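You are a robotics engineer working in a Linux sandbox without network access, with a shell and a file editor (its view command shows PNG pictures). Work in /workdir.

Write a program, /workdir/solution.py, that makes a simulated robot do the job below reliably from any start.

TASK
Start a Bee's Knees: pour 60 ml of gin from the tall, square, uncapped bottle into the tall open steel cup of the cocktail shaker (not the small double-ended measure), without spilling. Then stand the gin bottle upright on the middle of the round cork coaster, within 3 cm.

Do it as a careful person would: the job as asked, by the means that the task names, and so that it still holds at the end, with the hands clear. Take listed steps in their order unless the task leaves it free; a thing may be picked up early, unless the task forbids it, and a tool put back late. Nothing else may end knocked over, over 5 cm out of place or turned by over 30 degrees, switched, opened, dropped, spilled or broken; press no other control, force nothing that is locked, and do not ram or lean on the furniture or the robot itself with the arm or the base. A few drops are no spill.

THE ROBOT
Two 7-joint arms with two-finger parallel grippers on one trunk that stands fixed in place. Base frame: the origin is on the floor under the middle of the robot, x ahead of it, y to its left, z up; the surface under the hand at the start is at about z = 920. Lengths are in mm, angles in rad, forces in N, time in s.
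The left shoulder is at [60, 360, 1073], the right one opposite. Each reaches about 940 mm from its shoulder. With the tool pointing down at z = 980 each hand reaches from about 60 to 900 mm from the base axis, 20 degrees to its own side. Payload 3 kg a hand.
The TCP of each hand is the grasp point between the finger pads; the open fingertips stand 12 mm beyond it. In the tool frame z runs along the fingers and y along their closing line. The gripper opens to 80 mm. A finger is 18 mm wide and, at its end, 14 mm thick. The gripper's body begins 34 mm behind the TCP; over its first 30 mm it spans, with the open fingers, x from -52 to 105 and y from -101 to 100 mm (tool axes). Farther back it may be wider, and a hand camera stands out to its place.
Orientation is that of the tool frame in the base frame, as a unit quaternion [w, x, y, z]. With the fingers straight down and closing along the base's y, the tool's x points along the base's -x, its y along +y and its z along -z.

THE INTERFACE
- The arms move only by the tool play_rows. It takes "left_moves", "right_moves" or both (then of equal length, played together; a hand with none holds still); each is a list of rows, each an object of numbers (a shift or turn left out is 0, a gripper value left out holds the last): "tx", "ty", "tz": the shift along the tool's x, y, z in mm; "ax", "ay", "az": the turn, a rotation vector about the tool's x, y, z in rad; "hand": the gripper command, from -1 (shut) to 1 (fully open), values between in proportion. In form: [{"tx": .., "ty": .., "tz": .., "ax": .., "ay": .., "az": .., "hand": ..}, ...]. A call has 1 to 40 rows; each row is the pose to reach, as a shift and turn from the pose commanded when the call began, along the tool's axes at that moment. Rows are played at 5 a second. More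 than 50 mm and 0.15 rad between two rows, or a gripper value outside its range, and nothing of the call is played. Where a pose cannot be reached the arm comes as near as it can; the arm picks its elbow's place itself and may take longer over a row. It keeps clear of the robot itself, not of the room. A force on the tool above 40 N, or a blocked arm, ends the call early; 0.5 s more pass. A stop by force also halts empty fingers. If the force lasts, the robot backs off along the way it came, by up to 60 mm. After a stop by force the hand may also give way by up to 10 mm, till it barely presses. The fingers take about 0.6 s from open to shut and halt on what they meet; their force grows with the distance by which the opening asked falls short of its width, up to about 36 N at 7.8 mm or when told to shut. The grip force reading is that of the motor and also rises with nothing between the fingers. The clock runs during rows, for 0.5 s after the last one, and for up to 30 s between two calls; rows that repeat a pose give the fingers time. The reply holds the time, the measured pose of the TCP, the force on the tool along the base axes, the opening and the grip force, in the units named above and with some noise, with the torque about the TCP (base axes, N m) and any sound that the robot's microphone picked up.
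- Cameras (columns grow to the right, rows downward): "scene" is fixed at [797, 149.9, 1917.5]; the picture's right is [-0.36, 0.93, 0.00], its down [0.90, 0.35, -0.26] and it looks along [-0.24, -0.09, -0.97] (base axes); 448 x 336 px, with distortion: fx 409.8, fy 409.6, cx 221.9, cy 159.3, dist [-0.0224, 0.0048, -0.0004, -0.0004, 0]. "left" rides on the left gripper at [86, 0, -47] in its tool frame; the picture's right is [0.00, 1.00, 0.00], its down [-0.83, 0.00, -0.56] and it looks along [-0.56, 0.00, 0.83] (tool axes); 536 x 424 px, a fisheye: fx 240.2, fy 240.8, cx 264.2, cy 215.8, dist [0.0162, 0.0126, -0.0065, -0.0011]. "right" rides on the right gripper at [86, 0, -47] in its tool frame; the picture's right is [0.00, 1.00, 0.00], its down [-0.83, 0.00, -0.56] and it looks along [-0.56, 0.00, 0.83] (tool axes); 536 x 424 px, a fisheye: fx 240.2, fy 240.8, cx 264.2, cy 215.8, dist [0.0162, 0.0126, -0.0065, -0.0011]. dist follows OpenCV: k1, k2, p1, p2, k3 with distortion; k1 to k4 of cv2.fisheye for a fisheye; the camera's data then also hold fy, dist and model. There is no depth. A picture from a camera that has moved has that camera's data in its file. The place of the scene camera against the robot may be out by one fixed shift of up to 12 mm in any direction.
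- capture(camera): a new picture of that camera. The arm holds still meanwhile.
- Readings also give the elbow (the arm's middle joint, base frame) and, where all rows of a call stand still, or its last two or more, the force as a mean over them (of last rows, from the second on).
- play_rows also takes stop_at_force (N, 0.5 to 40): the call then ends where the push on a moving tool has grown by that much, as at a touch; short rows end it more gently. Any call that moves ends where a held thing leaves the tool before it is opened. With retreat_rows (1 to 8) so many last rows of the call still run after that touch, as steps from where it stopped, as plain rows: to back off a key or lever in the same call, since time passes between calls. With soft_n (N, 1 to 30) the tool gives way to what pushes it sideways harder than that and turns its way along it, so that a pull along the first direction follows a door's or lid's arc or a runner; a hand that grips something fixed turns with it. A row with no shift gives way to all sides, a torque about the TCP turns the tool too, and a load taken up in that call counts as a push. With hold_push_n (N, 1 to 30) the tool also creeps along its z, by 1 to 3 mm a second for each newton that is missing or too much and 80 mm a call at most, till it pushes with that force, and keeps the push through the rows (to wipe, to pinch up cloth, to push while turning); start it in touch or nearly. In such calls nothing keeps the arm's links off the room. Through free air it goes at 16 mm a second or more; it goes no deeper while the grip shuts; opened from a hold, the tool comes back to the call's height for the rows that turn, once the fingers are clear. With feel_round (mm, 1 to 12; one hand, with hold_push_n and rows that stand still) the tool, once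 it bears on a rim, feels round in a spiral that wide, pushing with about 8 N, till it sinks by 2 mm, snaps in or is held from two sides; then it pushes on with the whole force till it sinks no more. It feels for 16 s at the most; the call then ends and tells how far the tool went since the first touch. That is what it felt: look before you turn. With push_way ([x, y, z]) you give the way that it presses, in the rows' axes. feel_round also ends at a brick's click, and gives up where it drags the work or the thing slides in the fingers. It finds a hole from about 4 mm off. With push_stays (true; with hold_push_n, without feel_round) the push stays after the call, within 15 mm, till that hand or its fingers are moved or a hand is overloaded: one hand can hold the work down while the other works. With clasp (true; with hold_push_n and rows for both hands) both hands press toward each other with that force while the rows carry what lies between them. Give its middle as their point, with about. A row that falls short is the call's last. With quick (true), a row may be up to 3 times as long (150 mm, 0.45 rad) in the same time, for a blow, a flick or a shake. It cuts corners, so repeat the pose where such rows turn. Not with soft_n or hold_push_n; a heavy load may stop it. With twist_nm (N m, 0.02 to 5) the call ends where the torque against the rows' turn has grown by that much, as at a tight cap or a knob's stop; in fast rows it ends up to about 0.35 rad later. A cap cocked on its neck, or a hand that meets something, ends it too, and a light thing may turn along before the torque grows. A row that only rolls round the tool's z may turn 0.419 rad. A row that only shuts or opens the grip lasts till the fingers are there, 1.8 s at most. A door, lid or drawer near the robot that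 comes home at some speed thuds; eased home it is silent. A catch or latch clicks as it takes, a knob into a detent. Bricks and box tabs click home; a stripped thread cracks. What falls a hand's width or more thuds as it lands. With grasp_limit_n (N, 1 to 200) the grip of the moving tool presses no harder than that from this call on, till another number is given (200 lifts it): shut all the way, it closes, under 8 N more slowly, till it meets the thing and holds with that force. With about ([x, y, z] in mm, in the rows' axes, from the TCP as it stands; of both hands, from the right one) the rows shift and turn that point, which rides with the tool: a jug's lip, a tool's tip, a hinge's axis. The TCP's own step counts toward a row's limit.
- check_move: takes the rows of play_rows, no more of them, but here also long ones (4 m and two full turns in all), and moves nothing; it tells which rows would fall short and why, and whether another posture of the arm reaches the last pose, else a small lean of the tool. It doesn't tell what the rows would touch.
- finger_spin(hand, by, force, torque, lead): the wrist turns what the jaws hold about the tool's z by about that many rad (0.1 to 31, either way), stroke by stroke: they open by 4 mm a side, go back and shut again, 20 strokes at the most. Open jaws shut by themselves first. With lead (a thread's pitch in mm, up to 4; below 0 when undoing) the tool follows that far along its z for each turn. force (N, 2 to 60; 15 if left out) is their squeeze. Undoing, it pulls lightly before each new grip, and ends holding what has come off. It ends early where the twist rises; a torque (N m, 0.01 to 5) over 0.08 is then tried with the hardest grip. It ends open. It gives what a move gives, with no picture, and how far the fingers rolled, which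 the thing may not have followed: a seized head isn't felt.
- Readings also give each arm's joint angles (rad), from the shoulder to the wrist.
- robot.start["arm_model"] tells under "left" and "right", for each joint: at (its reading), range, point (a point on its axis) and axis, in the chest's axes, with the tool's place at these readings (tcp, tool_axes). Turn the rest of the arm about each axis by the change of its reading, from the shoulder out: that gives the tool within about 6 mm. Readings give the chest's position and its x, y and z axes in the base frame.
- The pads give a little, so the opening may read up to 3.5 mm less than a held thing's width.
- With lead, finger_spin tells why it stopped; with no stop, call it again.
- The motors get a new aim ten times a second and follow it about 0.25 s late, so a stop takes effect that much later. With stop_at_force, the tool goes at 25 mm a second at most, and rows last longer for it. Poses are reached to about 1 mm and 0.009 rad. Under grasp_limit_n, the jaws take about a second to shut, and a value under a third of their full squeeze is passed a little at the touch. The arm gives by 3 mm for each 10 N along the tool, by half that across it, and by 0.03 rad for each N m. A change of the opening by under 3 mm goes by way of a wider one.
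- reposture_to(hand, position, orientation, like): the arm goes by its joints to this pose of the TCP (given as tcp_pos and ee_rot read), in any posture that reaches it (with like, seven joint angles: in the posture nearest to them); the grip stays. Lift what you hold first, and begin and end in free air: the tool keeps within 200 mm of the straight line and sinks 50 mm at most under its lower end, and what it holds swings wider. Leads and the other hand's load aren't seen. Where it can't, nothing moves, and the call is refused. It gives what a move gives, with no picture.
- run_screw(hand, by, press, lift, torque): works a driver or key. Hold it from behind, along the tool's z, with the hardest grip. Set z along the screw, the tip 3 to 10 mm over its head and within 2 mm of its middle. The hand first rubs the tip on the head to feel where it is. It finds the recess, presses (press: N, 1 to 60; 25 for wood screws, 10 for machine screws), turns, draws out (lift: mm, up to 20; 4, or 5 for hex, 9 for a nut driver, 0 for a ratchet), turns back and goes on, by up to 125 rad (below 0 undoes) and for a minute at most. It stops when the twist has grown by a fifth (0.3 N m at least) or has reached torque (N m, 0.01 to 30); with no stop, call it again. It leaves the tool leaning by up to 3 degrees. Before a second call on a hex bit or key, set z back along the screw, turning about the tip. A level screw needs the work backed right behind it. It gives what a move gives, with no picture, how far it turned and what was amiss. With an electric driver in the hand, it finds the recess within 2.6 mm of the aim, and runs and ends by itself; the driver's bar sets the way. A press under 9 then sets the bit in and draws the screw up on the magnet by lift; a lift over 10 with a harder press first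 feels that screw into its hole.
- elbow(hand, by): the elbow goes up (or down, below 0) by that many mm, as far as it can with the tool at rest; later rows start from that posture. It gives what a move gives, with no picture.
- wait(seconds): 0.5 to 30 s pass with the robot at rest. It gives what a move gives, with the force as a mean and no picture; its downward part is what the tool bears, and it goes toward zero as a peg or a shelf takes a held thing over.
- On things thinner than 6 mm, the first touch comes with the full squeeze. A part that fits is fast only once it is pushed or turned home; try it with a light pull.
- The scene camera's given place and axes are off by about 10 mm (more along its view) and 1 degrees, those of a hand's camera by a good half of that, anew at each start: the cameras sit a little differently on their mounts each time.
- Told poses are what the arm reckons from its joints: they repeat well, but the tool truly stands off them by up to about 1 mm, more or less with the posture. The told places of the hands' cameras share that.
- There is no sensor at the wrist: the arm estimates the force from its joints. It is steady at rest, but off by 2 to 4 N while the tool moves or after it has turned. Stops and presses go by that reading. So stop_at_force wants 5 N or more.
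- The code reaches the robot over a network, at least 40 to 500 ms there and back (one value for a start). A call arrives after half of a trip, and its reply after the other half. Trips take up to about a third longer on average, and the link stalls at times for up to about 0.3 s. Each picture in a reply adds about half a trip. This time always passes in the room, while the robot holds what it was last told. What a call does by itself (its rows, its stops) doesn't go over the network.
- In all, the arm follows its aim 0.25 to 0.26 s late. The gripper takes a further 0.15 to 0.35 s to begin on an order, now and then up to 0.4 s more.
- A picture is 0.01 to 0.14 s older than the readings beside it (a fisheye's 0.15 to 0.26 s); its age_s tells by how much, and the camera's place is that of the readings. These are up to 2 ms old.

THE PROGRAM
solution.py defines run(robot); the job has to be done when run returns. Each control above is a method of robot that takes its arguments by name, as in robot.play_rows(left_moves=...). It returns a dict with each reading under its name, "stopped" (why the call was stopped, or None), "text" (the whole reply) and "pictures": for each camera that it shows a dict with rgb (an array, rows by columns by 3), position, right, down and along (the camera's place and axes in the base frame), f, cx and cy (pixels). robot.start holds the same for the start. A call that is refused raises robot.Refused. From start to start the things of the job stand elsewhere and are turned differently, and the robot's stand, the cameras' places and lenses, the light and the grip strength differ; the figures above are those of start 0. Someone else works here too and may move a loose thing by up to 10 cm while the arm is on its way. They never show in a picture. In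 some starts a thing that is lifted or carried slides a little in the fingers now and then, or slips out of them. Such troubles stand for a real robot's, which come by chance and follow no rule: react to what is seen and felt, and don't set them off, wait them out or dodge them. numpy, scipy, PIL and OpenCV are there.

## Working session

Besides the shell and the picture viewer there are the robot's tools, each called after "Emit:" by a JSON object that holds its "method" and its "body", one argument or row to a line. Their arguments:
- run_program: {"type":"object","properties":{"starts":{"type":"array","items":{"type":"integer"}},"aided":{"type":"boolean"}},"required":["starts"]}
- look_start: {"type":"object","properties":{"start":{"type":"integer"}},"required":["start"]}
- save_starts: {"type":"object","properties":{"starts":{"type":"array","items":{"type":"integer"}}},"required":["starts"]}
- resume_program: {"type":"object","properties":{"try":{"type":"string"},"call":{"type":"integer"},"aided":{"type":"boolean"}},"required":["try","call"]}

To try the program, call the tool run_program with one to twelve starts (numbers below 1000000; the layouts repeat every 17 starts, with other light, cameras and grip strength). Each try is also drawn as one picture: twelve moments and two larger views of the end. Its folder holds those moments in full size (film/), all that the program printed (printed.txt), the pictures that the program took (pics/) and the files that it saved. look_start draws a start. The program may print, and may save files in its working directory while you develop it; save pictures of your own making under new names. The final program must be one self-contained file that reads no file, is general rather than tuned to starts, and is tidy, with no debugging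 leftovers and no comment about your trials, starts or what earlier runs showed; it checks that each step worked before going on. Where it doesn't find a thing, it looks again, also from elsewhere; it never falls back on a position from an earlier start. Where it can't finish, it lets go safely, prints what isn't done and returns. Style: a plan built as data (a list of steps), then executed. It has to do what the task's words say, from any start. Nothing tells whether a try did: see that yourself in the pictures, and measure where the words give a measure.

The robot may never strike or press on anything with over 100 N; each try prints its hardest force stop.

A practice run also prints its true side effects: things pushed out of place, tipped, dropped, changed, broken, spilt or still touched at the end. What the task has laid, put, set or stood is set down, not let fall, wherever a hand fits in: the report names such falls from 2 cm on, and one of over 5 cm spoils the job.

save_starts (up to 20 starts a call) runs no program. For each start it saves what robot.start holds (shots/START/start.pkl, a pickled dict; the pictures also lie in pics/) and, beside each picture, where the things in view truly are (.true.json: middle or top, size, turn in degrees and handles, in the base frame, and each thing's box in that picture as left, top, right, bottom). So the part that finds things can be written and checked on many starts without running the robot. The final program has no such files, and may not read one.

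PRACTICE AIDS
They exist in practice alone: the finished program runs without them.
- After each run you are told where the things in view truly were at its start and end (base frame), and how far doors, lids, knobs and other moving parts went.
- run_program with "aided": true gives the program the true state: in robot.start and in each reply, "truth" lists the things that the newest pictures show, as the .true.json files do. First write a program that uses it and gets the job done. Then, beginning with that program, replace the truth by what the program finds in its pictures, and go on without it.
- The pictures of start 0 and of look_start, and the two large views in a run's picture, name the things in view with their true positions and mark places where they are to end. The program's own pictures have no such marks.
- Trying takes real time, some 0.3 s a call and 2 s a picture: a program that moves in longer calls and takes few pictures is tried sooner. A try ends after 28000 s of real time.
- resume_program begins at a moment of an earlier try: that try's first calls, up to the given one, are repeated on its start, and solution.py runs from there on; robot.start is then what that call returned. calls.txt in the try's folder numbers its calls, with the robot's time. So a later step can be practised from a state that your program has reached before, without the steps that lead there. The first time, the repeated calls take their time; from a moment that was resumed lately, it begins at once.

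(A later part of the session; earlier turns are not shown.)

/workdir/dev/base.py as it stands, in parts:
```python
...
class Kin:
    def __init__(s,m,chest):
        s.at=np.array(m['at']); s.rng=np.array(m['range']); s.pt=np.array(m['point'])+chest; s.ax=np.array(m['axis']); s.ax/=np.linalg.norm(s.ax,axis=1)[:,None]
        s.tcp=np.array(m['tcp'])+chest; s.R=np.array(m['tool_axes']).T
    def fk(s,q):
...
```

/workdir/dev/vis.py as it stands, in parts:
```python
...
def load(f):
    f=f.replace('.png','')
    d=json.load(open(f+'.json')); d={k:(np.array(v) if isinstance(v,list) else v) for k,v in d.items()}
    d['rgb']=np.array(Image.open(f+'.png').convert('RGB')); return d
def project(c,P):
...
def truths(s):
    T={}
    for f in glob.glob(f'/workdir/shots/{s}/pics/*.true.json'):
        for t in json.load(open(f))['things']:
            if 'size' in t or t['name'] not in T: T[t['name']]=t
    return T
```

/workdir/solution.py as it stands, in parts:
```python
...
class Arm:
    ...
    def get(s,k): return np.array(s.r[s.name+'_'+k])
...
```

View /workdir/pics/b.png

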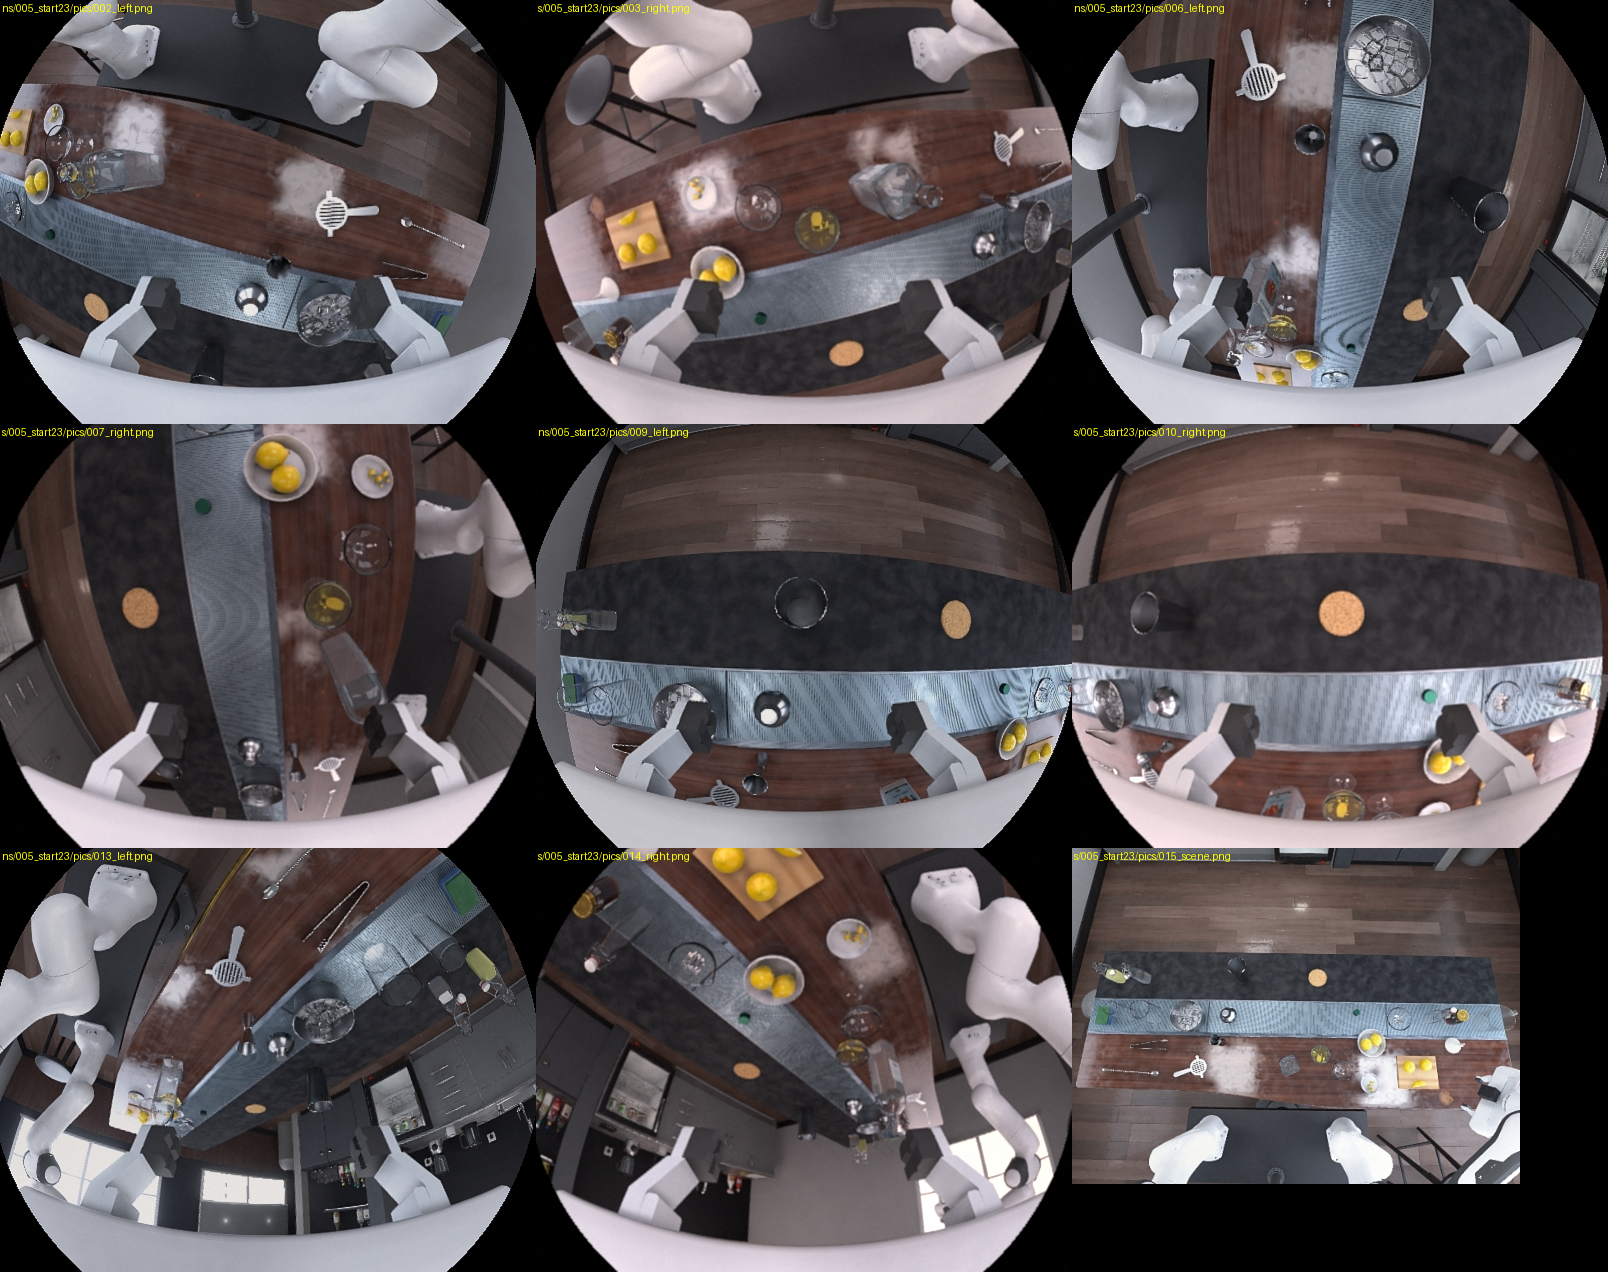

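```bash
mkdir -p /workdir/src; cd /workdir/src; cat > a_head.py <<'E'
"""Pour 60 ml of gin into the shaker's cup, then stand the bottle on the coaster.

The hand cameras survey the bar and are calibrated on the way. One hand takes the square
bottle from the side and pours in portions by rolling its wrist. After each portion the
bottle is stood up and the amount is read from the fall of the level in it.
Lengths are in mm, angles in rad, volumes in ml, and places in the base frame.
"""
import itertools
from dataclasses import dataclass

import cv2
import numpy as np
from scipy import ndimage, optimize
from scipy.spatial.transform import Rotation

COUNTER_Z = 920.0
WANTED_ML = 60.0

BOTTLE_HEIGHT = 304.0
BOTTLE_HALF = 38.0
CUP_HEIGHT, CUP_RADIUS, CUP_FOOT_RADIUS = 150.0, 42.5, 30.0
COASTER_HEIGHT, COASTER_RADIUS = 6.0, 50.0

GRIP_HEIGHT = 160.0     # of the TCP over the bottle's foot
GRIP_SHORT = 9.0        # of the bottle's axis, so that the gripper's body stays off the glass
STAND_OFF = 65.0        # how far the hand backs away from its grip to be clear
CARRY_LIFT = 180.0      # of the bottle's foot over the counter
LIP_OVER_RIM = 24.0
POUR_TILT = np.radians(84.0)

UP = np.array([0.0, 0.0, 1.0])


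class Trouble(Exception):
    """A step did not work."""


# ---------------------------------------------------------------- geometry

def turn(rotvec):
    return Rotation.from_rotvec(rotvec).as_matrix()


def rotvec_of(matrix):
    return Rotation.from_matrix(matrix).as_rotvec()


def way(heading):
    """The level unit vector(s) of this heading."""
    heading = np.asarray(heading, float)
    return np.stack([np.cos(heading), np.sin(heading), np.zeros_like(heading)], -1)


def level_tool(heading):
    """Tool axes with the fingers level along this heading and the camera on top."""
    along = way(heading)
    up = np.broadcast_to(UP, along.shape)
    return np.stack([up, np.cross(along, up), along], -1)


def over(xy, height):
    """The point at this height over the counter."""
    return np.array([xy[0], xy[1], COUNTER_Z + height])


def norm(vectors):
    return np.linalg.norm(vectors, axis=-1)


E
cat > b_arm.py <<'E'
# ---------------------------------------------------------------- the arm's model

# Balls that cover the links, as (link, x, y, z, radius) from the shoulder with all joints
# at zero; y counts toward the robot's middle.
LINK_BALLS = np.array([
    (2, 0, 0, 110, 62), (2, 0, 0, 200, 62), (3, 40, 40, 270, 58), (3, 82, 55, 316, 58),
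    (4, 82, -55, 316, 58), (4, 25, -30, 375, 60), (5, 0, 0, 440, 60), (5, 0, 20, 500, 58),
    (5, 0, 72, 570, 40), (5, 0, 85, 635, 42), (5, 0, 80, 700, 54), (6, 0, 5, 700, 50),
    (6, -88, 0, 660, 50), (6, -88, 0, 720, 48), (6, -88, 0, 780, 46)], float)
# Balls that cover the gripper with its camera, as (x, y, z, radius) in the tool frame.
HAND_BALLS = np.array([
    (-5, -68, -62, 42), (-5, 68, -62, 42), (-10, -22, -65, 43), (-10, 22, -65, 43),
    (86, 0, -52, 25), (55, 0, -110, 35), (0, -52, -8, 20), (0, 52, -8, 20)], float)
# Balls that cover the held bottle, likewise.
BOTTLE_BALLS = np.array(
    [(height - GRIP_HEIGHT, 0, GRIP_SHORT, radius)
     for height, radius in [(60, 46), (110, 46), (160, 46), (200, 42), (250, 18), (290, 15)]]
    + [(12 - GRIP_HEIGHT, y, GRIP_SHORT + z, 14) for y in (-26, 26) for z in (-26, 26)])
STRETCHED_ELBOW = 0.47


def axis_turns(axis, angles):
    """Rotation matrices about one unit axis, by many angles."""
    cross = np.cross(np.eye(3), axis)
    angles = angles[:, None, None]
    return np.eye(3) + np.sin(angles) * cross + (1 - np.cos(angles)) * (cross @ cross)


class ArmModel:
    """Kinematics and shape of one arm. Postures come as arrays of n by 7 angles."""

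    def __init__(self, model, chest):
        self.points = np.array(model["point"]) + chest
        self.axes = np.array(model["axis"]) / norm(model["axis"])[:, None]
        self.tcp = np.array(model["tcp"]) + chest
        self.tool = Rotation.from_matrix(np.array(model["tool_axes"]).T).as_matrix()
        tcp, tool, points, axes, _ = self.forward(-np.array([model["at"]]))
        self.tcp, self.tool, self.points, self.axes = tcp[0], tool[0], points[0], axes[0]
        self.low, self.high = np.array(model["range"]).T
        self.low[3] = STRETCHED_ELBOW
        self.shoulder = self.points[0]
        self.side = np.sign(self.shoulder[1])
        self.link_balls = self.shoulder + LINK_BALLS[:, 1:4] * [1, -self.side, 1]

    def forward(self, q):
        """The TCP, the tool's axes, the joints' points and axes, and the links' motions."""
        spin, shift = np.tile(np.eye(3), (len(q), 1, 1)), np.zeros((len(q), 3))
        points, axes, links = [], [], []
        for point, axis, angles in zip(self.points, self.axes, q.T):
            points.append(spin @ point + shift)
            axes.append(spin @ axis)
            spin = spin @ axis_turns(axis, angles)
            shift = points[-1] - spin @ point
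            links.append((spin, shift))
        return (spin @ self.tcp + shift, spin @ self.tool,
                np.stack(points, 1), np.stack(axes, 1), links)

    def pose(self, q):
        tcp, tool, *_ = self.forward(np.array([q]))
        return tcp[0], tool[0]

    def _converge(self, q, residual, rounds):
        """Damped least squares on residual(tcp, tool), which gives errors and their rows."""
        q = q.copy()
        live = np.arange(len(q))
        for _ in range(rounds):
            if not len(live):
                break
            tcp, tool, points, axes, _ = self.forward(q[live])
            error, rows = residual(tcp, tool, live)
            jacobian = np.concatenate([np.cross(axes, tcp[:, None] - points) / 300, axes], 2)
            off = norm(error) > 3e-4
            live, error, jacobian = live[off], error[off], jacobian[off][:, :, rows]
            gram = jacobian.transpose(0, 2, 1) @ jacobian + 1e-3 * np.eye(len(rows))
            step = (jacobian @ np.linalg.solve(gram, error[..., None]))[..., 0]
            step /= np.maximum(1, np.abs(step).max(1, initial=0) / 0.4)[:, None]
            q[live] = np.clip(q[live] + step, self.low + 0.03, self.high - 0.03)
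        return q, ~np.isin(np.arange(len(q)), live)

    def solve(self, q, tcps, tools, rounds=12):
        """The postures nearest to q that reach these poses, and which of them do."""
        def residual(tcp, tool, live):
            twist = rotvec_of(tools[live] @ tool.transpose(0, 2, 1))
            return np.hstack([(tcps[live] - tcp) / 300, twist]), [0, 1, 2, 3, 4, 5]
        return self._converge(q, residual, rounds)

    def hold_upright(self, q, heights):
        """The postures nearest to q with the camera on top and the TCP at these heights."""
        def residual(tcp, tool, live):
            lean = np.cross(tool[:, :, 0], UP)
            lean *= (np.arccos(np.clip(tool[:, 2, 0], -1, 1)) / (norm(lean) + 1e-9))[:, None]
            return np.column_stack([(heights[live] - tcp[:, 2]) / 300, lean[:, :2]]), [2, 3, 4]
        return self._converge(q, residual, 20)

    def balls(self, q, loaded):
        """Middles and radii of the balls that cover the arm, the hand and its load."""
        tcp, tool, _, _, links = self.forward(q)
        middles = [links[int(link) - 1][0] @ ball + links[int(link) - 1][1]
                   for link, ball in zip(LINK_BALLS[:, 0], self.link_balls)]
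        riding = np.vstack([HAND_BALLS, BOTTLE_BALLS]) if loaded else HAND_BALLS
        middles += [tcp + tool @ ball[:3] for ball in riding]
        return np.stack(middles, 1), np.r_[LINK_BALLS[:, 4], riding[:, 3]]

    def joint_room(self, q):
        return np.minimum(q - self.low, self.high - q).min(1)


# ---------------------------------------------------------------- planning

MAST = (-150.0, 0.0, 40.0, 2000.0)
FIRST_WRIST_BALL, FIRST_HAND_BALL = 8, len(LINK_BALLS)
FIRST_BOTTLE_BALL = len(LINK_BALLS) + len(HAND_BALLS)


def post_gaps(middles, radii, posts):
    """The least gap of each posture's balls to upright posts (x, y, radius, top z)."""
    posts = np.reshape(posts, (-1, 4))
    aside = np.hypot(middles[..., 0, None] - posts[:, 0],
                     middles[..., 1, None] - posts[:, 1]) - posts[:, 2]
    above = middles[..., 2, None] - posts[:, 3]
    gaps = np.hypot(np.maximum(aside, 0), np.maximum(above, 0)) - radii[:, None]
    return gaps.min((1, 2), initial=1e3)


@dataclass
class Stations:
    """Ways to do one piece of work: the postures at it, lifted over it and backed off."""
    heading: np.ndarray
    roll: np.ndarray        # the sense in which the wrist turns to pour
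    at: np.ndarray
    lifted: np.ndarray
    back: np.ndarray
    cost: np.ndarray

    def __getitem__(self, index):
        return Stations(**{name: value[index] for name, value in vars(self).items()})

    def __len__(self):
        return len(self.cost)


class Planner:
    """Plans one arm's postures among the things on the counter and the resting arm."""

    def __init__(self, arm, other, other_q, posts):
        self.arm = arm
        self.posts = list(posts)
        self.other = other.balls(np.array([other_q]), False)
        self.body = [MAST, (*other.shoulder[:2], 120.0, other.shoulder[2] + 70)]
        self.column = (*arm.shoulder[:2], 105.0, arm.shoulder[2] + 60)
        self.random = np.random.default_rng(0)

    def gap(self, q, loaded, posts=(), arm_posts=()):
        """Free room round each posture; arm_posts count for the links alone."""
        middles, radii = self.arm.balls(q, loaded)
        links, wrist = slice(FIRST_HAND_BALL), slice(FIRST_WRIST_BALL, None)
        things = np.minimum.reduce([
            post_gaps(middles, radii, self.posts + list(posts)),
            post_gaps(middles[:, links], radii[links], arm_posts),
            (middles[..., 2] - radii)[:, :FIRST_BOTTLE_BALL].min(1) - COUNTER_Z - 20])
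        upper_arm = norm(middles[:, wrist, None] - middles[:, None, :2]) - radii[:2]
        other = norm(middles[:, :, None] - self.other[0][0, ::2]) - self.other[1][::2] - 40
        robot = np.minimum.reduce([
            post_gaps(middles, radii, self.body),
            post_gaps(middles[:, wrist], radii[wrist], self.column),
            (upper_arm.min(2) - radii[wrist]).min(1),
            (other.min(2) - radii).min(1)])
        return np.minimum(things, 2 * robot + 10)

    def _postures(self, tcps, tools, tries):
        """Distinct postures that reach these poses, with the index of the pose of each."""
        index = np.repeat(np.arange(len(tcps)), tries)
        wrists = norm(tcps - 207 * tools[:, :, 2] - self.arm.shoulder)
        index = index[wrists[index] < 810]
        seeds = self.random.uniform(self.arm.low, self.arm.high, (len(index), 7))
        q, good = self.arm.solve(seeds, tcps[index], tools[index], 45)
        q, index = q[good], index[good]
        _, first = np.unique(np.column_stack([index, np.round(q / 0.15)]), axis=0,
                             return_index=True)
        return q[first], index[first]

    def _slide(self, q, shift, steps, **gap_arguments):
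        """Follows a straight shift: the last postures, the least gap, the least joint room."""
        tcps, tools, *_ = self.arm.forward(q)
        gap, room = self.gap(q, **gap_arguments), self.arm.joint_room(q)
        for share in np.arange(1, steps + 1) / steps:
            onward, good = self.arm.solve(q, tcps + share * shift, tools)
            good &= np.abs(onward - q).max(1) < 0.45
            q = onward
            gap = np.minimum(gap, self.gap(q, **gap_arguments))
            room = np.where(good, np.minimum(room, self.arm.joint_room(q)), 0)
        return q, gap, room

    @staticmethod
    def _rank(gap, room, **fields):
        cost = (8 * np.clip(1 - gap / 45, 0, None) ** 2
                + 8 * np.clip(1 - room / 0.35, 0, None) ** 2)
        usable = np.flatnonzero((gap > 6) & (room > 0.06))
        return Stations(cost=cost, **fields)[usable[np.argsort(cost[usable])][:400]]

    def stands(self, xy, floor, headings, cup, tries):
        """Ways to take up, or set down, the bottle with its foot at this place and height."""
        headings = np.asarray(headings)
        tcps = over(xy, floor + GRIP_HEIGHT) - GRIP_SHORT * way(headings)
        q, index = self._postures(tcps, level_tool(headings), tries)
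        headings = headings[index]
        around = dict(loaded=False, posts=[cup_post(cup)], arm_posts=[bottle_posts(xy)[0]])
        lifted, gap_up, room_up = self._slide(q, (CARRY_LIFT - floor) * UP, 4, **around)
        back, gap_back, room_back = self._slide(q, -STAND_OFF * way(headings), 2, **around)
        return self._rank(np.minimum(gap_up, gap_back), np.minimum(room_up, room_back),
                          heading=headings, roll=0 * headings, at=q, lifted=lifted, back=back)

    def pours(self, cup):
        """Ways to hold the bottle beside the cup so that a roll of the wrist pours into it."""
        headings = np.tile(np.radians(np.arange(-180, 180, 12)), 2)
        rolls = np.repeat([-1.0, 1.0], len(headings) // 2)
        tcps = np.array([pour_place(cup, heading, roll, GRIP_HEIGHT, GRIP_SHORT)
                         for heading, roll in zip(headings, rolls)])
        q, index = self._postures(tcps, level_tool(headings), 24)
        lift = COUNTER_Z + GRIP_HEIGHT + CARRY_LIFT - tcps[0, 2]
        around = dict(loaded=True, arm_posts=[cup_post(cup)])
        lifted, gap, room = self._slide(q, lift * UP, 4, **around)
        for tilt in np.radians([25, 45, 65, 88]):
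            rolled = q + np.outer(rolls[index] * tilt, self.wrist_roll())
            gap = np.minimum(gap, self.gap(rolled, **around))
            room = np.minimum(room, self.arm.joint_room(rolled))
        return self._rank(gap, room, heading=headings[index], roll=rolls[index],
                          at=q, lifted=lifted, back=q)

    def wrist_roll(self):
        """The change of the joints that rolls the tool by one rad about its z."""
        return np.r_[np.zeros(6), np.sign(self.arm.axes[6] @ self.arm.tool[:, 2])]

    def carry(self, start, goal):
        """Postures from start to goal that keep the bottle upright and high, or None."""
        count = int(np.abs(goal - start).max() / 0.06) + 2
        heights = np.linspace(self.arm.pose(start)[0][2], self.arm.pose(goal)[0][2], count)
        path, good = self.arm.hold_upright(np.linspace(start, goal, count), heights)
        if not good.all() or np.abs(np.diff(path, axis=0)).max() > 0.25:
            return None
        return path if self.gap(path, True).min() > 4 else None

    def chain(self, legs):
        """The cheapest stations, one of each leg, that carries can join, and their cost."""
        if not all(len(leg) for leg in legs):
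            return None, np.inf
        links = [0.25 * norm(a.lifted[:, None] - b.lifted) ** 1.5 for a, b in zip(legs, legs[1:])]
        for _ in range(60):
            total, came_from = legs[0].cost, []
            for link, leg in zip(links, legs[1:]):
                came_from.append((total[:, None] + link).argmin(0))
                total = (total[:, None] + link).min(0) + leg.cost
            if not np.isfinite(total.min()):
                break
            picks = [total.argmin()]
            for earlier in reversed(came_from):
                picks.insert(0, earlier[picks[0]])
            chosen = [leg[pick] for leg, pick in zip(legs, picks)]
            broken = [k for k in range(len(links))
                      if self.carry(chosen[k].lifted, chosen[k + 1].lifted) is None]
            if not broken:
                return chosen, total.min()
            for k in broken:
                alike = [norm(legs[j].lifted - chosen[j].lifted) < 0.5 for j in (k, k + 1)]
                links[k][np.ix_(*alike)] = np.inf
        return None, np.inf

    def travel(self, start, goal, posts):
        """Postures from start to goal for the empty hand, well off everything, or None."""
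        ends = np.array([start, goal])
        end_gaps = self.gap(ends, False, posts)

        def line(a, b):
            return np.linspace(a, b, int(np.abs(b - a).max() / 0.05) + 2)

        def free(a, b):
            path = line(a, b)
            from_ends = np.abs(path[:, None] - ends).max(2)
            wanted = np.minimum(45, (0.8 * end_gaps - 2 + 30 * from_ends).min(1))
            return (self.gap(path, False, posts) >= wanted).all()

        trees = [[(start, None)], [(goal, None)]]
        corners = [start, goal] if free(start, goal) else None
        for attempt in range(1500):
            if corners:
                break
            grown, facing = trees[attempt % 2], trees[1 - attempt % 2]
            aim = self.random.uniform(self.arm.low + 0.1, self.arm.high - 0.1)
            near = min(grown, key=lambda node: norm(node[0] - aim))
            new = near[0] + (aim - near[0]) * min(1, 0.8 / norm(aim - near[0]))
            if not free(near[0], new):
                continue
            grown.append((new, near))
            mate = min(facing, key=lambda node: norm(node[0] - new))
            if free(new, mate[0]):
                halves = [list(lineage(grown[-1])), list(lineage(mate))]
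                corners = halves[attempt % 2][::-1] + halves[1 - attempt % 2]
        if not corners:
            return None
        route, here = [start], 0
        while here < len(corners) - 1:
            here = next(k for k in range(len(corners) - 1, here, -1)
                        if k == here + 1 or free(corners[here], corners[k]))
            route.append(corners[here])
        return np.vstack([line(a, b) for a, b in zip(route, route[1:])])


def lineage(node):
    while node:
        yield node[0]
        node = node[1]


def cup_post(xy):
    return (xy[0], xy[1], CUP_RADIUS, COUNTER_Z + CUP_HEIGHT)


def bottle_posts(xy):
    return [(xy[0], xy[1], 48.0, COUNTER_Z + 235), (xy[0], xy[1], 18.0, COUNTER_Z + BOTTLE_HEIGHT)]


def pour_place(cup, heading, roll, grip_height, mouth_ahead):
    """Where the TCP stands so that the tilted bottle's lip is over the cup."""
    tool = level_tool(heading) @ turn([0, 0, roll * POUR_TILT])
    lip = np.array([BOTTLE_HEIGHT - grip_height + 10, roll * 12.0, mouth_ahead])
    return over(cup, CUP_HEIGHT + LIP_OVER_RIM) - tool @ lip


E
cd ../dev; cat > t4.py <<'E'
import sys,time
exec(open('../src/a_head.py').read()+open('../src/b_arm.py').read())
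import vis,pickle
np.set_printoptions(linewidth=200,suppress=True,precision=2)
CL=np.array([(506,-206,45,1038),(435,-305,45,1038),(565,285,26,1037),(703,260,44,993),(700,440,88,1010),(570,-470,70,980),(900,730,35,1120),(705,-795,35,1120),(720,650,45,1070)],float)
LID={0:(703,360,1),1:(547,-260,-1),2:(703,260,1),3:(697,-410,-1),4:(647,-360,-1),5:(653,260,1),6:(653,260,1),7:(703,260,1),8:(897,-260,-1),9:(703,310,1),10:(753,260,1),11:(653,260,1),12:(703,260,1),13:(547,-260,-1),14:(547,-360,-1),15:(797,-360,-1),16:(703,260,1)}
def clutter(s):
    x,y,f=LID[s%17]; c=CL.copy(); c[:,:2]=(c[:,:2]-[703,260])*f+[x,y]; return c
d=pickle.load(open('../shots/0/start.pkl','rb'))
arms={n:ArmModel(d['arm_model'][n],np.array(d['chest position'])) for n in ('left','right')}
park=np.array([-0.49,-0.38,-0.33,1.6,0.24,1.96,-1.67])
if __name__=='__main__':
  c=vis.load('../runs/004_start13/pics/015_scene')
  print(optimize.least_squares(lambda p:vis.project(c,[p[0],p[1],740])-[1241-1072,931-848],[0,0]).x)
  for s in range(17):
    T=vis.truths(s); b=T['gin bottle']; cup=T['cocktail shaker']['centre']; co=T['coaster']['centre']
    for n,o in (('left','right'),('right','left')):
        t=time.time(); P=Planner(arms[n],arms[o],park,clutter(s))
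        legs=[P.stands(b['centre'],0,np.radians(b['yaw'])+np.arange(4)*np.pi/2,cup,120),P.pours(cup),P.stands(co,6,np.radians(np.arange(-180,180,12)),cup,24)]
        ch,cost=P.chain(legs)
        msg=''
        if ch:
            t1=time.time(); tr=P.travel(park,ch[0].back,[cup_post(cup)]+bottle_posts(b['centre']))
            msg=' '.join(f'h{(np.degrees(c.heading)+180)%360-180:.0f} r{c.roll:.0f} c{c.cost:.1f}' for c in ch)+f' q{ch[0].at} travel {None if tr is None else len(tr)} {time.time()-t1:.1f}'
        print(s,n,[len(l) for l in legs],f'{cost:.1f}',msg,f'{time.time()-t:.1f}s')
E
python3 t4.py
```

```text
[-162.18  -11.75]
0 left [0, 82, 10] inf  0.4s
0 right [0, 45, 48] inf  0.3s
1 left [50, 61, 91] 0.6 h-107 r0 c0.0 h-84 r1 c0.1 h-84 r-0 c0.0 q[ 0.81 -0.12 -0.37  2.57  1.66  1.44  0.67] travel 48 0.0 0.6s
1 right [43, 211, 68] 1.3 h-107 r0 c0.7 h-72 r1 c0.1 h-12 r-0 c0.0 q[-1.44 -1.02  2.13  1.35 -0.28  2.44 -1.04] travel 53 0.0 0.6s
2 left [8, 47, 0] inf  0.3s
2 right [39, 30, 42] 4.2 h-53 r-0 c3.8 h-24 r-1 c0.1 h-24 r-0 c0.0 q[ 0.23  0.43  0.48  1.91 -1.7   1.71 -0.85] travel 51 0.0 0.3s
3 left [56, 87, 92] 2.8 h2 r0 c2.3 h0 r1 c0.1 h24 r0 c0.0 q[ 0.93  0.52 -0.32  1.7  -2.12  0.81 -0.64] travel 50 0.1 0.5s
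3 right [37, 270, 85] 0.5 h92 r0 c0.1 h132 r-1 c0.1 h132 r0 c0.0 q[ 0.79  0.85 -0.9   1.56  2.14  1.85  1.07] travel 56 0.0 0.6s
4 left [20, 22, 145] 3.0 h-79 r0 c0.0 h-12 r1 c0.1 h84 r0 c0.0 q[-0.17  0.85  1.1   1.64  1.75  0.47  0.53] travel 45 0.0 0.5s
4 right [61, 136, 38] 1.1 h-79 r0 c0.0 h-48 r1 c0.1 h48 r0 c0.1 q[ 1.06  0.61 -0.48  1.66 -1.08  1.79 -0.94] travel 51 0.0 0.6s
5 left [15, 79, 37] 3.3 h61 r0 c1.0 h-120 r1 c0.1 h-108 r-0 c0.0 q[ 1.15  1.16 -1.02  1.13 -0.7   1.3  -1.29] travel 47 0.1 0.6s
5 right [16, 74, 60] 0.4 h61 r0 c0.0 h84 r-1 c0.1 h84 r0 c0.0 q[ 0.86  0.78 -0.52  1.39  2.41  0.91  0.92] travel 52 0.0 0.4s
6 left [61, 27, 0] inf  0.3s
6 right [26, 20, 63] 0.9 h-69 r0 c0.0 h-24 r-1 c0.1 h-48 r-0 c0.0 q[ 0.62  0.4   0.59  1.94 -1.09  2.27 -0.59] travel 60 0.1 0.4s
7 left [27, 34, 0] inf  0.3s
7 right [65, 28, 41] 0.6 h-30 r-0 c0.0 h-24 r-1 c0.1 h0 r0 c0.1 q[ 0.75  0.48  0.46  1.84 -1.66  1.79 -0.86] travel 98 0.2 0.5s
8 left [0, 76, 110] inf  0.4s
8 right [0, 119, 71] inf  0.4s
9 left [0, 56, 0] inf  0.3s
9 right [21, 40, 33] 0.3 h46 r0 c0.0 h48 r-1 c0.1 h36 r0 c0.0 q[ 0.43  0.55 -0.17  1.63  2.39  0.81  0.67] travel 47 0.0 0.4s
10 left [17, 1, 13] inf  0.4s
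10 right [23, 0, 53] inf  0.3s
11 left [22, 60, 21] 0.8 h-7 r0 c0.1 h12 r-1 c0.1 h-12 r-0 c0.0 q[ 0.63 -0.11  0.17  2.55 -2.32  1.03 -0.48] travel 54 0.1 0.5s
11 right [21, 45, 48] 0.5 h-7 r0 c0.0 h-24 r-1 c0.1 h-48 r-0 c0.0 q[ 0.99  0.12  0.01  2.29 -1.92  1.27 -0.68] travel 51 0.0 0.4s
12 left [45, 27, 0] inf  0.3s
12 right [24, 54, 10] 5.1 h-27 r-0 c0.0 h60 r-1 c0.1 h60 r0 c2.3 q[ 0.55  0.02  0.5   2.42 -1.61  1.55 -0.7 ] travel 44 0.0 0.5s
13 left [17, 162, 97] 0.7 h-11 r-0 c0.0 h60 r1 c0.1 h60 r0 c0.0 q[ 1.04  0.21  0.02  2.14 -2.12  1.1  -0.65] travel 57 0.0 0.6s
13 right [61, 105, 48] 1.4 h-11 r-0 c0.9 h-12 r-1 c0.1 h12 r0 c0.0 q[-0.57 -0.86  1.24  2.66 -1.92  0.5  -0.25] travel 68 0.0 0.5s
14 left [28, 104, 100] 0.7 h-72 r-0 c0.0 h-84 r1 c0.1 h-132 r-0 c0.0 q[0.15 0.07 0.25 2.34 2.13 1.11 0.59] travel 47 0.0 0.6s
14 right [66, 257, 66] 0.6 h-72 r-0 c0.0 h-36 r1 c0.1 h0 r0 c0.0 q[ 1.02  0.8  -0.06  1.26 -1.19  2.13 -0.99] travel 74 0.1 0.7s
15 left [0, 48, 119] inf  0.4s
15 right [0, 89, 70] inf  0.4s
16 left [20, 42, 18] 4.8 h-8 r-0 c2.0 h12 r-1 c0.1 h-72 r-0 c0.0 q[ 0.52  0.5   0.19  1.71 -2.38  0.85 -0.67] travel 55 0.1 0.4s
16 right [47, 28, 59] 2.6 h82 r0 c0.0 h-12 r-1 c0.1 h-72 r-0 c0.0 q[ 0.34  0.49 -0.27  1.79  1.82  1.46  0.88] travel 52 0.0 0.4s
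```

```bash
cd /workdir/src; python3 - <<'E'
s=open('b_arm.py').read()
s=s.replace('''    def _slide(self, q, shift, steps, **gap_arguments):
        """Follows a straight shift: the last postures, the least gap, the least joint room."""
        tcps, tools, *_ = self.arm.forward(q)
        gap, room = self.gap(q, **gap_arguments), self.arm.joint_room(q)
        for share in np.arange(1, steps + 1) / steps:
            onward, good = self.arm.solve(q, tcps + share * shift, tools)
''','''    def _lift(self, q, rise, **gap_arguments):
        """Follows a lift, which curves toward the shoulder where the arm is stretched."""
        tcps, tools, *_ = self.arm.forward(q)
        inward = (self.arm.shoulder - tcps + WRIST_BEHIND * tools[:, :, 2]) * [1, 1, 0]
        reach = np.sqrt(660 ** 2 - (tcps[:, 2] + rise + 88 - self.arm.shoulder[2]) ** 2)
        inward *= np.clip(1 - reach / norm(inward), 0, None)[:, None]
        shifts = [share * rise * UP + share ** 2 * inward for share in (0.25, 0.5, 0.75, 1)]
        return self._slide(q, shifts, **gap_arguments)

    def _slide(self, q, shifts, **gap_arguments):
        """Follows shifts of the tool: the last postures, the least gap and joint room."""
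        tcps, tools, *_ = self.arm.forward(q)
        gap, room = self.gap(q, **gap_arguments), self.arm.joint_room(q)
        for shift in shifts:
            onward, good = self.arm.solve(q, tcps + shift, tools)
''')
s=s.replace("tcps - 207 *","tcps - WRIST_BEHIND *").replace("STRETCHED_ELBOW = 0.47","STRETCHED_ELBOW = 0.47\nWRIST_BEHIND = 207.0").replace("MAST = (-150.0","MAST = (-160.0")
s=s.replace('''        around = dict(loaded=False, posts=[cup_post(cup)], arm_posts=[bottle_posts(xy)[0]])
        lifted, gap_up, room_up = self._slide(q, (CARRY_LIFT - floor) * UP, 4, **around)
        back, gap_back, room_back = self._slide(q, -STAND_OFF * way(headings), 2, **around)
''','''        lifted, gap_up, room_up = self._lift(q, CARRY_LIFT - floor, loaded=True,
                                             posts=[cup_post(cup)])
        back, gap_back, room_back = self._slide(
            q, [-share * STAND_OFF * way(headings) for share in (0.5, 1)], loaded=False,
            posts=[cup_post(cup)], arm_posts=bottle_posts(xy))
''')
s=s.replace("self._slide(q, lift * UP, 4, **around)","self._lift(q, lift, **around)")
open('b_arm.py','w').write(s)
E
cat > d_hand.py <<'E'
# ---------------------------------------------------------------- moving

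ROW_KEYS = ("tx", "ty", "tz", "ax", "ay", "az")


class Link:
    """The robot, with its newest readings."""

    def __init__(self, robot):
        self.robot = robot
        self.readings = dict(robot.start)

    def call(self, control, **arguments):
        try:
            reply = getattr(self.robot, control)(**arguments)
        except self.robot.Refused as refusal:
            raise Trouble(f"{control} was refused: {refusal}") from refusal
        self.readings.update(reply)
        return reply

    def picture(self, camera):
        return self.call("capture", camera=camera)["pictures"][camera]


class Hand:
    """One arm with its gripper."""

    def __init__(self, link, name):
        self.link, self.name = link, name
        self.model = ArmModel(link.readings["arm_model"][name],
                              np.array(link.readings["chest position"]))

    def reading(self, key):
        return np.array(self.link.readings[f"{self.name}_{key}"])

    @property
    def q(self):
        return self.reading("joint angles")

    @property
    def tcp(self):
        return self.reading("tcp_pos")

    @property
    def tool(self):
        return Rotation.from_quat(np.roll(self.reading("ee_rot"), -1)).as_matrix()

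    def row(self, tcp, tool):
        change = np.r_[(tcp - self.tcp) @ self.tool, rotvec_of(self.tool.T @ tool)]
        return dict(zip(ROW_KEYS, change.tolist()))

    def play(self, rows, **options):
        """Plays the rows and tells why they were stopped, if they were."""
        return self.link.call("play_rows", **{f"{self.name}_moves": rows}, **options)["stopped"]

    def slide(self, tcp, tool=None, step=25.0, step_turn=0.1, **options):
        """Moves the tool to a pose; a move that rises or sinks goes aside near its top."""
        twist = np.zeros(3) if tool is None else rotvec_of(self.tool.T @ tool)
        shift = tcp - self.tcp
        count = int(min(39, max(norm(shift) / step, norm(twist) / step_turn))) + 1
        rows = []
        for share in np.arange(1, count + 1) / count:
            aside = share
            if abs(shift[2]) > 60:
                aside = share ** 2 if shift[2] > 0 else 1 - (1 - share) ** 2
            rows.append(self.row(self.tcp + shift * [aside, aside, share],
                                 self.tool @ turn(share * twist)))
        return self.play(rows, **options)

    def move(self, tcp, tool=None, **options):
        """A slide that has to arrive."""
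        stopped = self.slide(tcp, tool, **options)
        if stopped or norm(self.tcp - tcp) > 8:
            raise Trouble(f"the {self.name} hand did not arrive: {stopped or 'out of reach'}")

    def take_posture(self, q):
        tcp, tool = self.model.pose(q)
        reply = self.link.call(
            "reposture_to", hand=self.name, position=tcp.tolist(), like=q.tolist(),
            orientation=np.roll(Rotation.from_matrix(tool).as_quat(), 1).tolist())
        if reply["stopped"] or norm(self.tcp - tcp) > 12:
            raise Trouble(f"the {self.name} arm did not take its posture: {reply['stopped']}")

    def follow(self, path):
        """Goes along postures, in stretches that are short and nearly straight."""
        here = 0
        while here < len(path) - 1:
            end = here + 1
            while end + 1 < len(path):
                stretch = path[here:end + 2]
                bow = np.abs(stretch - np.linspace(stretch[0], stretch[-1], len(stretch))).max()
                if bow > 0.04 or np.abs(stretch[-1] - stretch[0]).max() > 0.7:
                    break
                end += 1
            self.take_posture(path[end])
            here = end

    def grip(self, command):
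        self.play([{"hand": command}] * 3)

    def rest(self, seconds):
        """Waits, and gives the load that the tool bears, in N."""
        self.link.call("wait", seconds=seconds)
        return -self.reading("mean force")[2]


E
cd ../dev; python3 t4.py | grep -E '^(0|8|10|15) '
cat > shim.py <<'E'
import pickle
CL=np.array([(506,-206,45,1038),(435,-305,45,1038),(565,285,26,1037),(703,260,44,993),(700,440,88,1010),(570,-470,70,980),(900,730,35,1120),(705,-795,35,1120),(720,650,45,1070)],float)
LID={808:(703,360,1),368:(547,-260,-1),674:(703,260,1),736:(697,-410,-1),631:(647,-360,-1),787:(653,260,1),407:(653,260,1),515:(703,260,1),837:(897,-260,-1),820:(703,310,1),518:(753,260,1),519:(653,260,1),477:(703,260,1),498:(547,-260,-1),564:(547,-360,-1),888:(797,-360,-1),719:(703,260,1)}
def clutter(s):
    x,y,f=LID[int(s)]; c=CL.copy(); c[:,:2]=(c[:,:2]-[703,260])*f+[x,y]; return c
class Rec:
    def __init__(s,robot):
        s._r=robot; s.start=robot.start; s.Refused=robot.Refused; s.T={}; s.log=[]; s.note('start',{},robot.start)
    def note(s,n,kw,r):
        for t in r.get('truth') or []: s.T[t['name']]=t
        d={k:v for k,v in r.items() if k!='pictures'}; d['pictures']={c:{k:v for k,v in p.items() if k!='rgb'} for c,p in r.get('pictures',{}).items()}
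        s.log.append((n,kw,d))
    def __getattr__(s,n):
        def f(**kw):
            r=getattr(s._r,n)(**kw); s.note(n,kw,r); return r
        return f
    def save(s): pickle.dump(s.log,open('log.pkl','wb'))
np.set_printoptions(linewidth=200,suppress=True,precision=3)
E
cat > e4.py <<'E'
def run(robot):
    robot=Rec(robot)
    try: go(robot)
    finally: robot.save()
def go(robot):
    link=Link(robot); H=[Hand(link,'left'),Hand(link,'right')]; T=robot.T
    park=np.array([-0.49,-0.38,-0.33,1.6,0.24,1.96,-1.67])
    for h in H: h.take_posture(park)
    link.picture('scene')
    b=T['gin bottle']; cup=T['cocktail shaker']['centre']; co=T['coaster']['centre']; cl=clutter(b['centre'][0])
    best=[]
    for h,o in (H,H[::-1]):
        P=Planner(h.model,o.model,park,cl)
        ch,cost=P.chain([P.stands(b['centre'],0,np.radians(b['yaw'])+np.arange(4)*np.pi/2,cup,120),P.pours(cup),P.stands(co,6,np.radians(np.arange(-180,180,12)),cup,24)])
        best.append((cost,ch,h,P))
    cost,(g,p,c),h,P=min(best,key=lambda t:t[0])
    print(h.name,'face',(np.degrees(g.heading)-b['yaw'])%360,'roll',p.roll)
    def tr(tag):
        link.picture(h.name); t=T['gin bottle']
        print(tag,link.readings['time'],'inhand',((np.array(t['centre'])-h.tcp)@h.tool).round(1),t.get('tilt'),'w',h.reading('width'),h.reading('grip_force'),[T[n]['centre'][:2] for n in ('cocktail shaker','coaster')])
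    h.follow(P.travel(h.q,g.back,[cup_post(cup)]+bottle_posts(b['centre'])))
    tr('back'); print(h.q-g.back)
    if norm(np.array(T['gin bottle']['centre'])-b['centre'])>2: print('MOVED',b,T['gin bottle']); return
    h.move(*h.model.pose(g.at),step=5); tr('in'); print(h.q-g.at)
    h.grip(-1); tr('shut')
    h.move(*h.model.pose(g.lifted),step=15); tr('lifted'); print(h.q-g.lifted)
    h.follow(P.carry(h.q,p.lifted)); tr('carried')
    link.picture('scene')
    if norm(np.array(T['cocktail shaker']['centre'])-cup)>2: print('MOVED',cup,T['cocktail shaker'])
    else:
      h.move(*h.model.pose(p.at)); print(h.q-p.at); h.take_posture(p.at); h.rest(1); tr('ref')
      tilt=lambda: np.degrees(np.arccos(h.tool[2,0]))
      for th,hold in [(81,2),(82,2),(83,1),(83,3),(83,8),(84,1),(84,3),(85,1)]:
        t0=link.readings['time']
        h.take_posture(p.at+P.wrist_roll()*p.roll*np.radians(78)); t1=link.readings['time']; a=tilt()
        h.take_posture(p.at+P.wrist_roll()*p.roll*np.radians(th)); t2=link.readings['time']; a2=tilt()
        h.rest(hold); a3=tilt(); t3=link.readings['time']
        h.take_posture(p.at); t4=link.readings['time']; h.rest(1)
        print('pour',th,hold,np.round([a,a2,a3,tilt()],2),np.diff([t0,t1,t2,t3,t4])); link.picture(h.name)
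      tr('poured')
      h.move(*h.model.pose(p.lifted))
    h.follow(P.carry(h.q,c.lifted)); tr('over')
    t,R=h.model.pose(c.at)
    h.move(t+15*UP,R); print(h.slide(t-5*UP,step=2,stop_at_force=6),h.tcp-t); h.grip(1); h.move(*h.model.pose(c.back),step=10); tr('end')
E
cd ..; cat src/a_head.py src/b_arm.py src/d_hand.py dev/shim.py dev/e4.py > solution.py
```

```text
0 left [0, 82, 10] inf  0.5s
0 right [0, 53, 48] inf  0.4s
8 left [0, 78, 110] inf  0.4s
8 right [0, 116, 70] inf  0.4s
10 left [17, 2, 16] 8.6 h-14 r-0 c0.0 h-12 r-1 c5.3 h-84 r-0 c0.0 q[ 0.3  -0.03  0.55  2.44 -2.39  0.98 -0.46] travel 59 0.1 0.5s
10 right [24, 0, 53] inf  0.3s
15 left [22, 57, 114] 0.7 h23 r0 c0.3 h36 r1 c0.1 h72 r0 c0.0 q[ 0.59  1.07 -0.06  0.81 -1.74  0.98 -1.19] travel 52 0.0 0.5s
15 right [0, 105, 69] inf  0.4s
```

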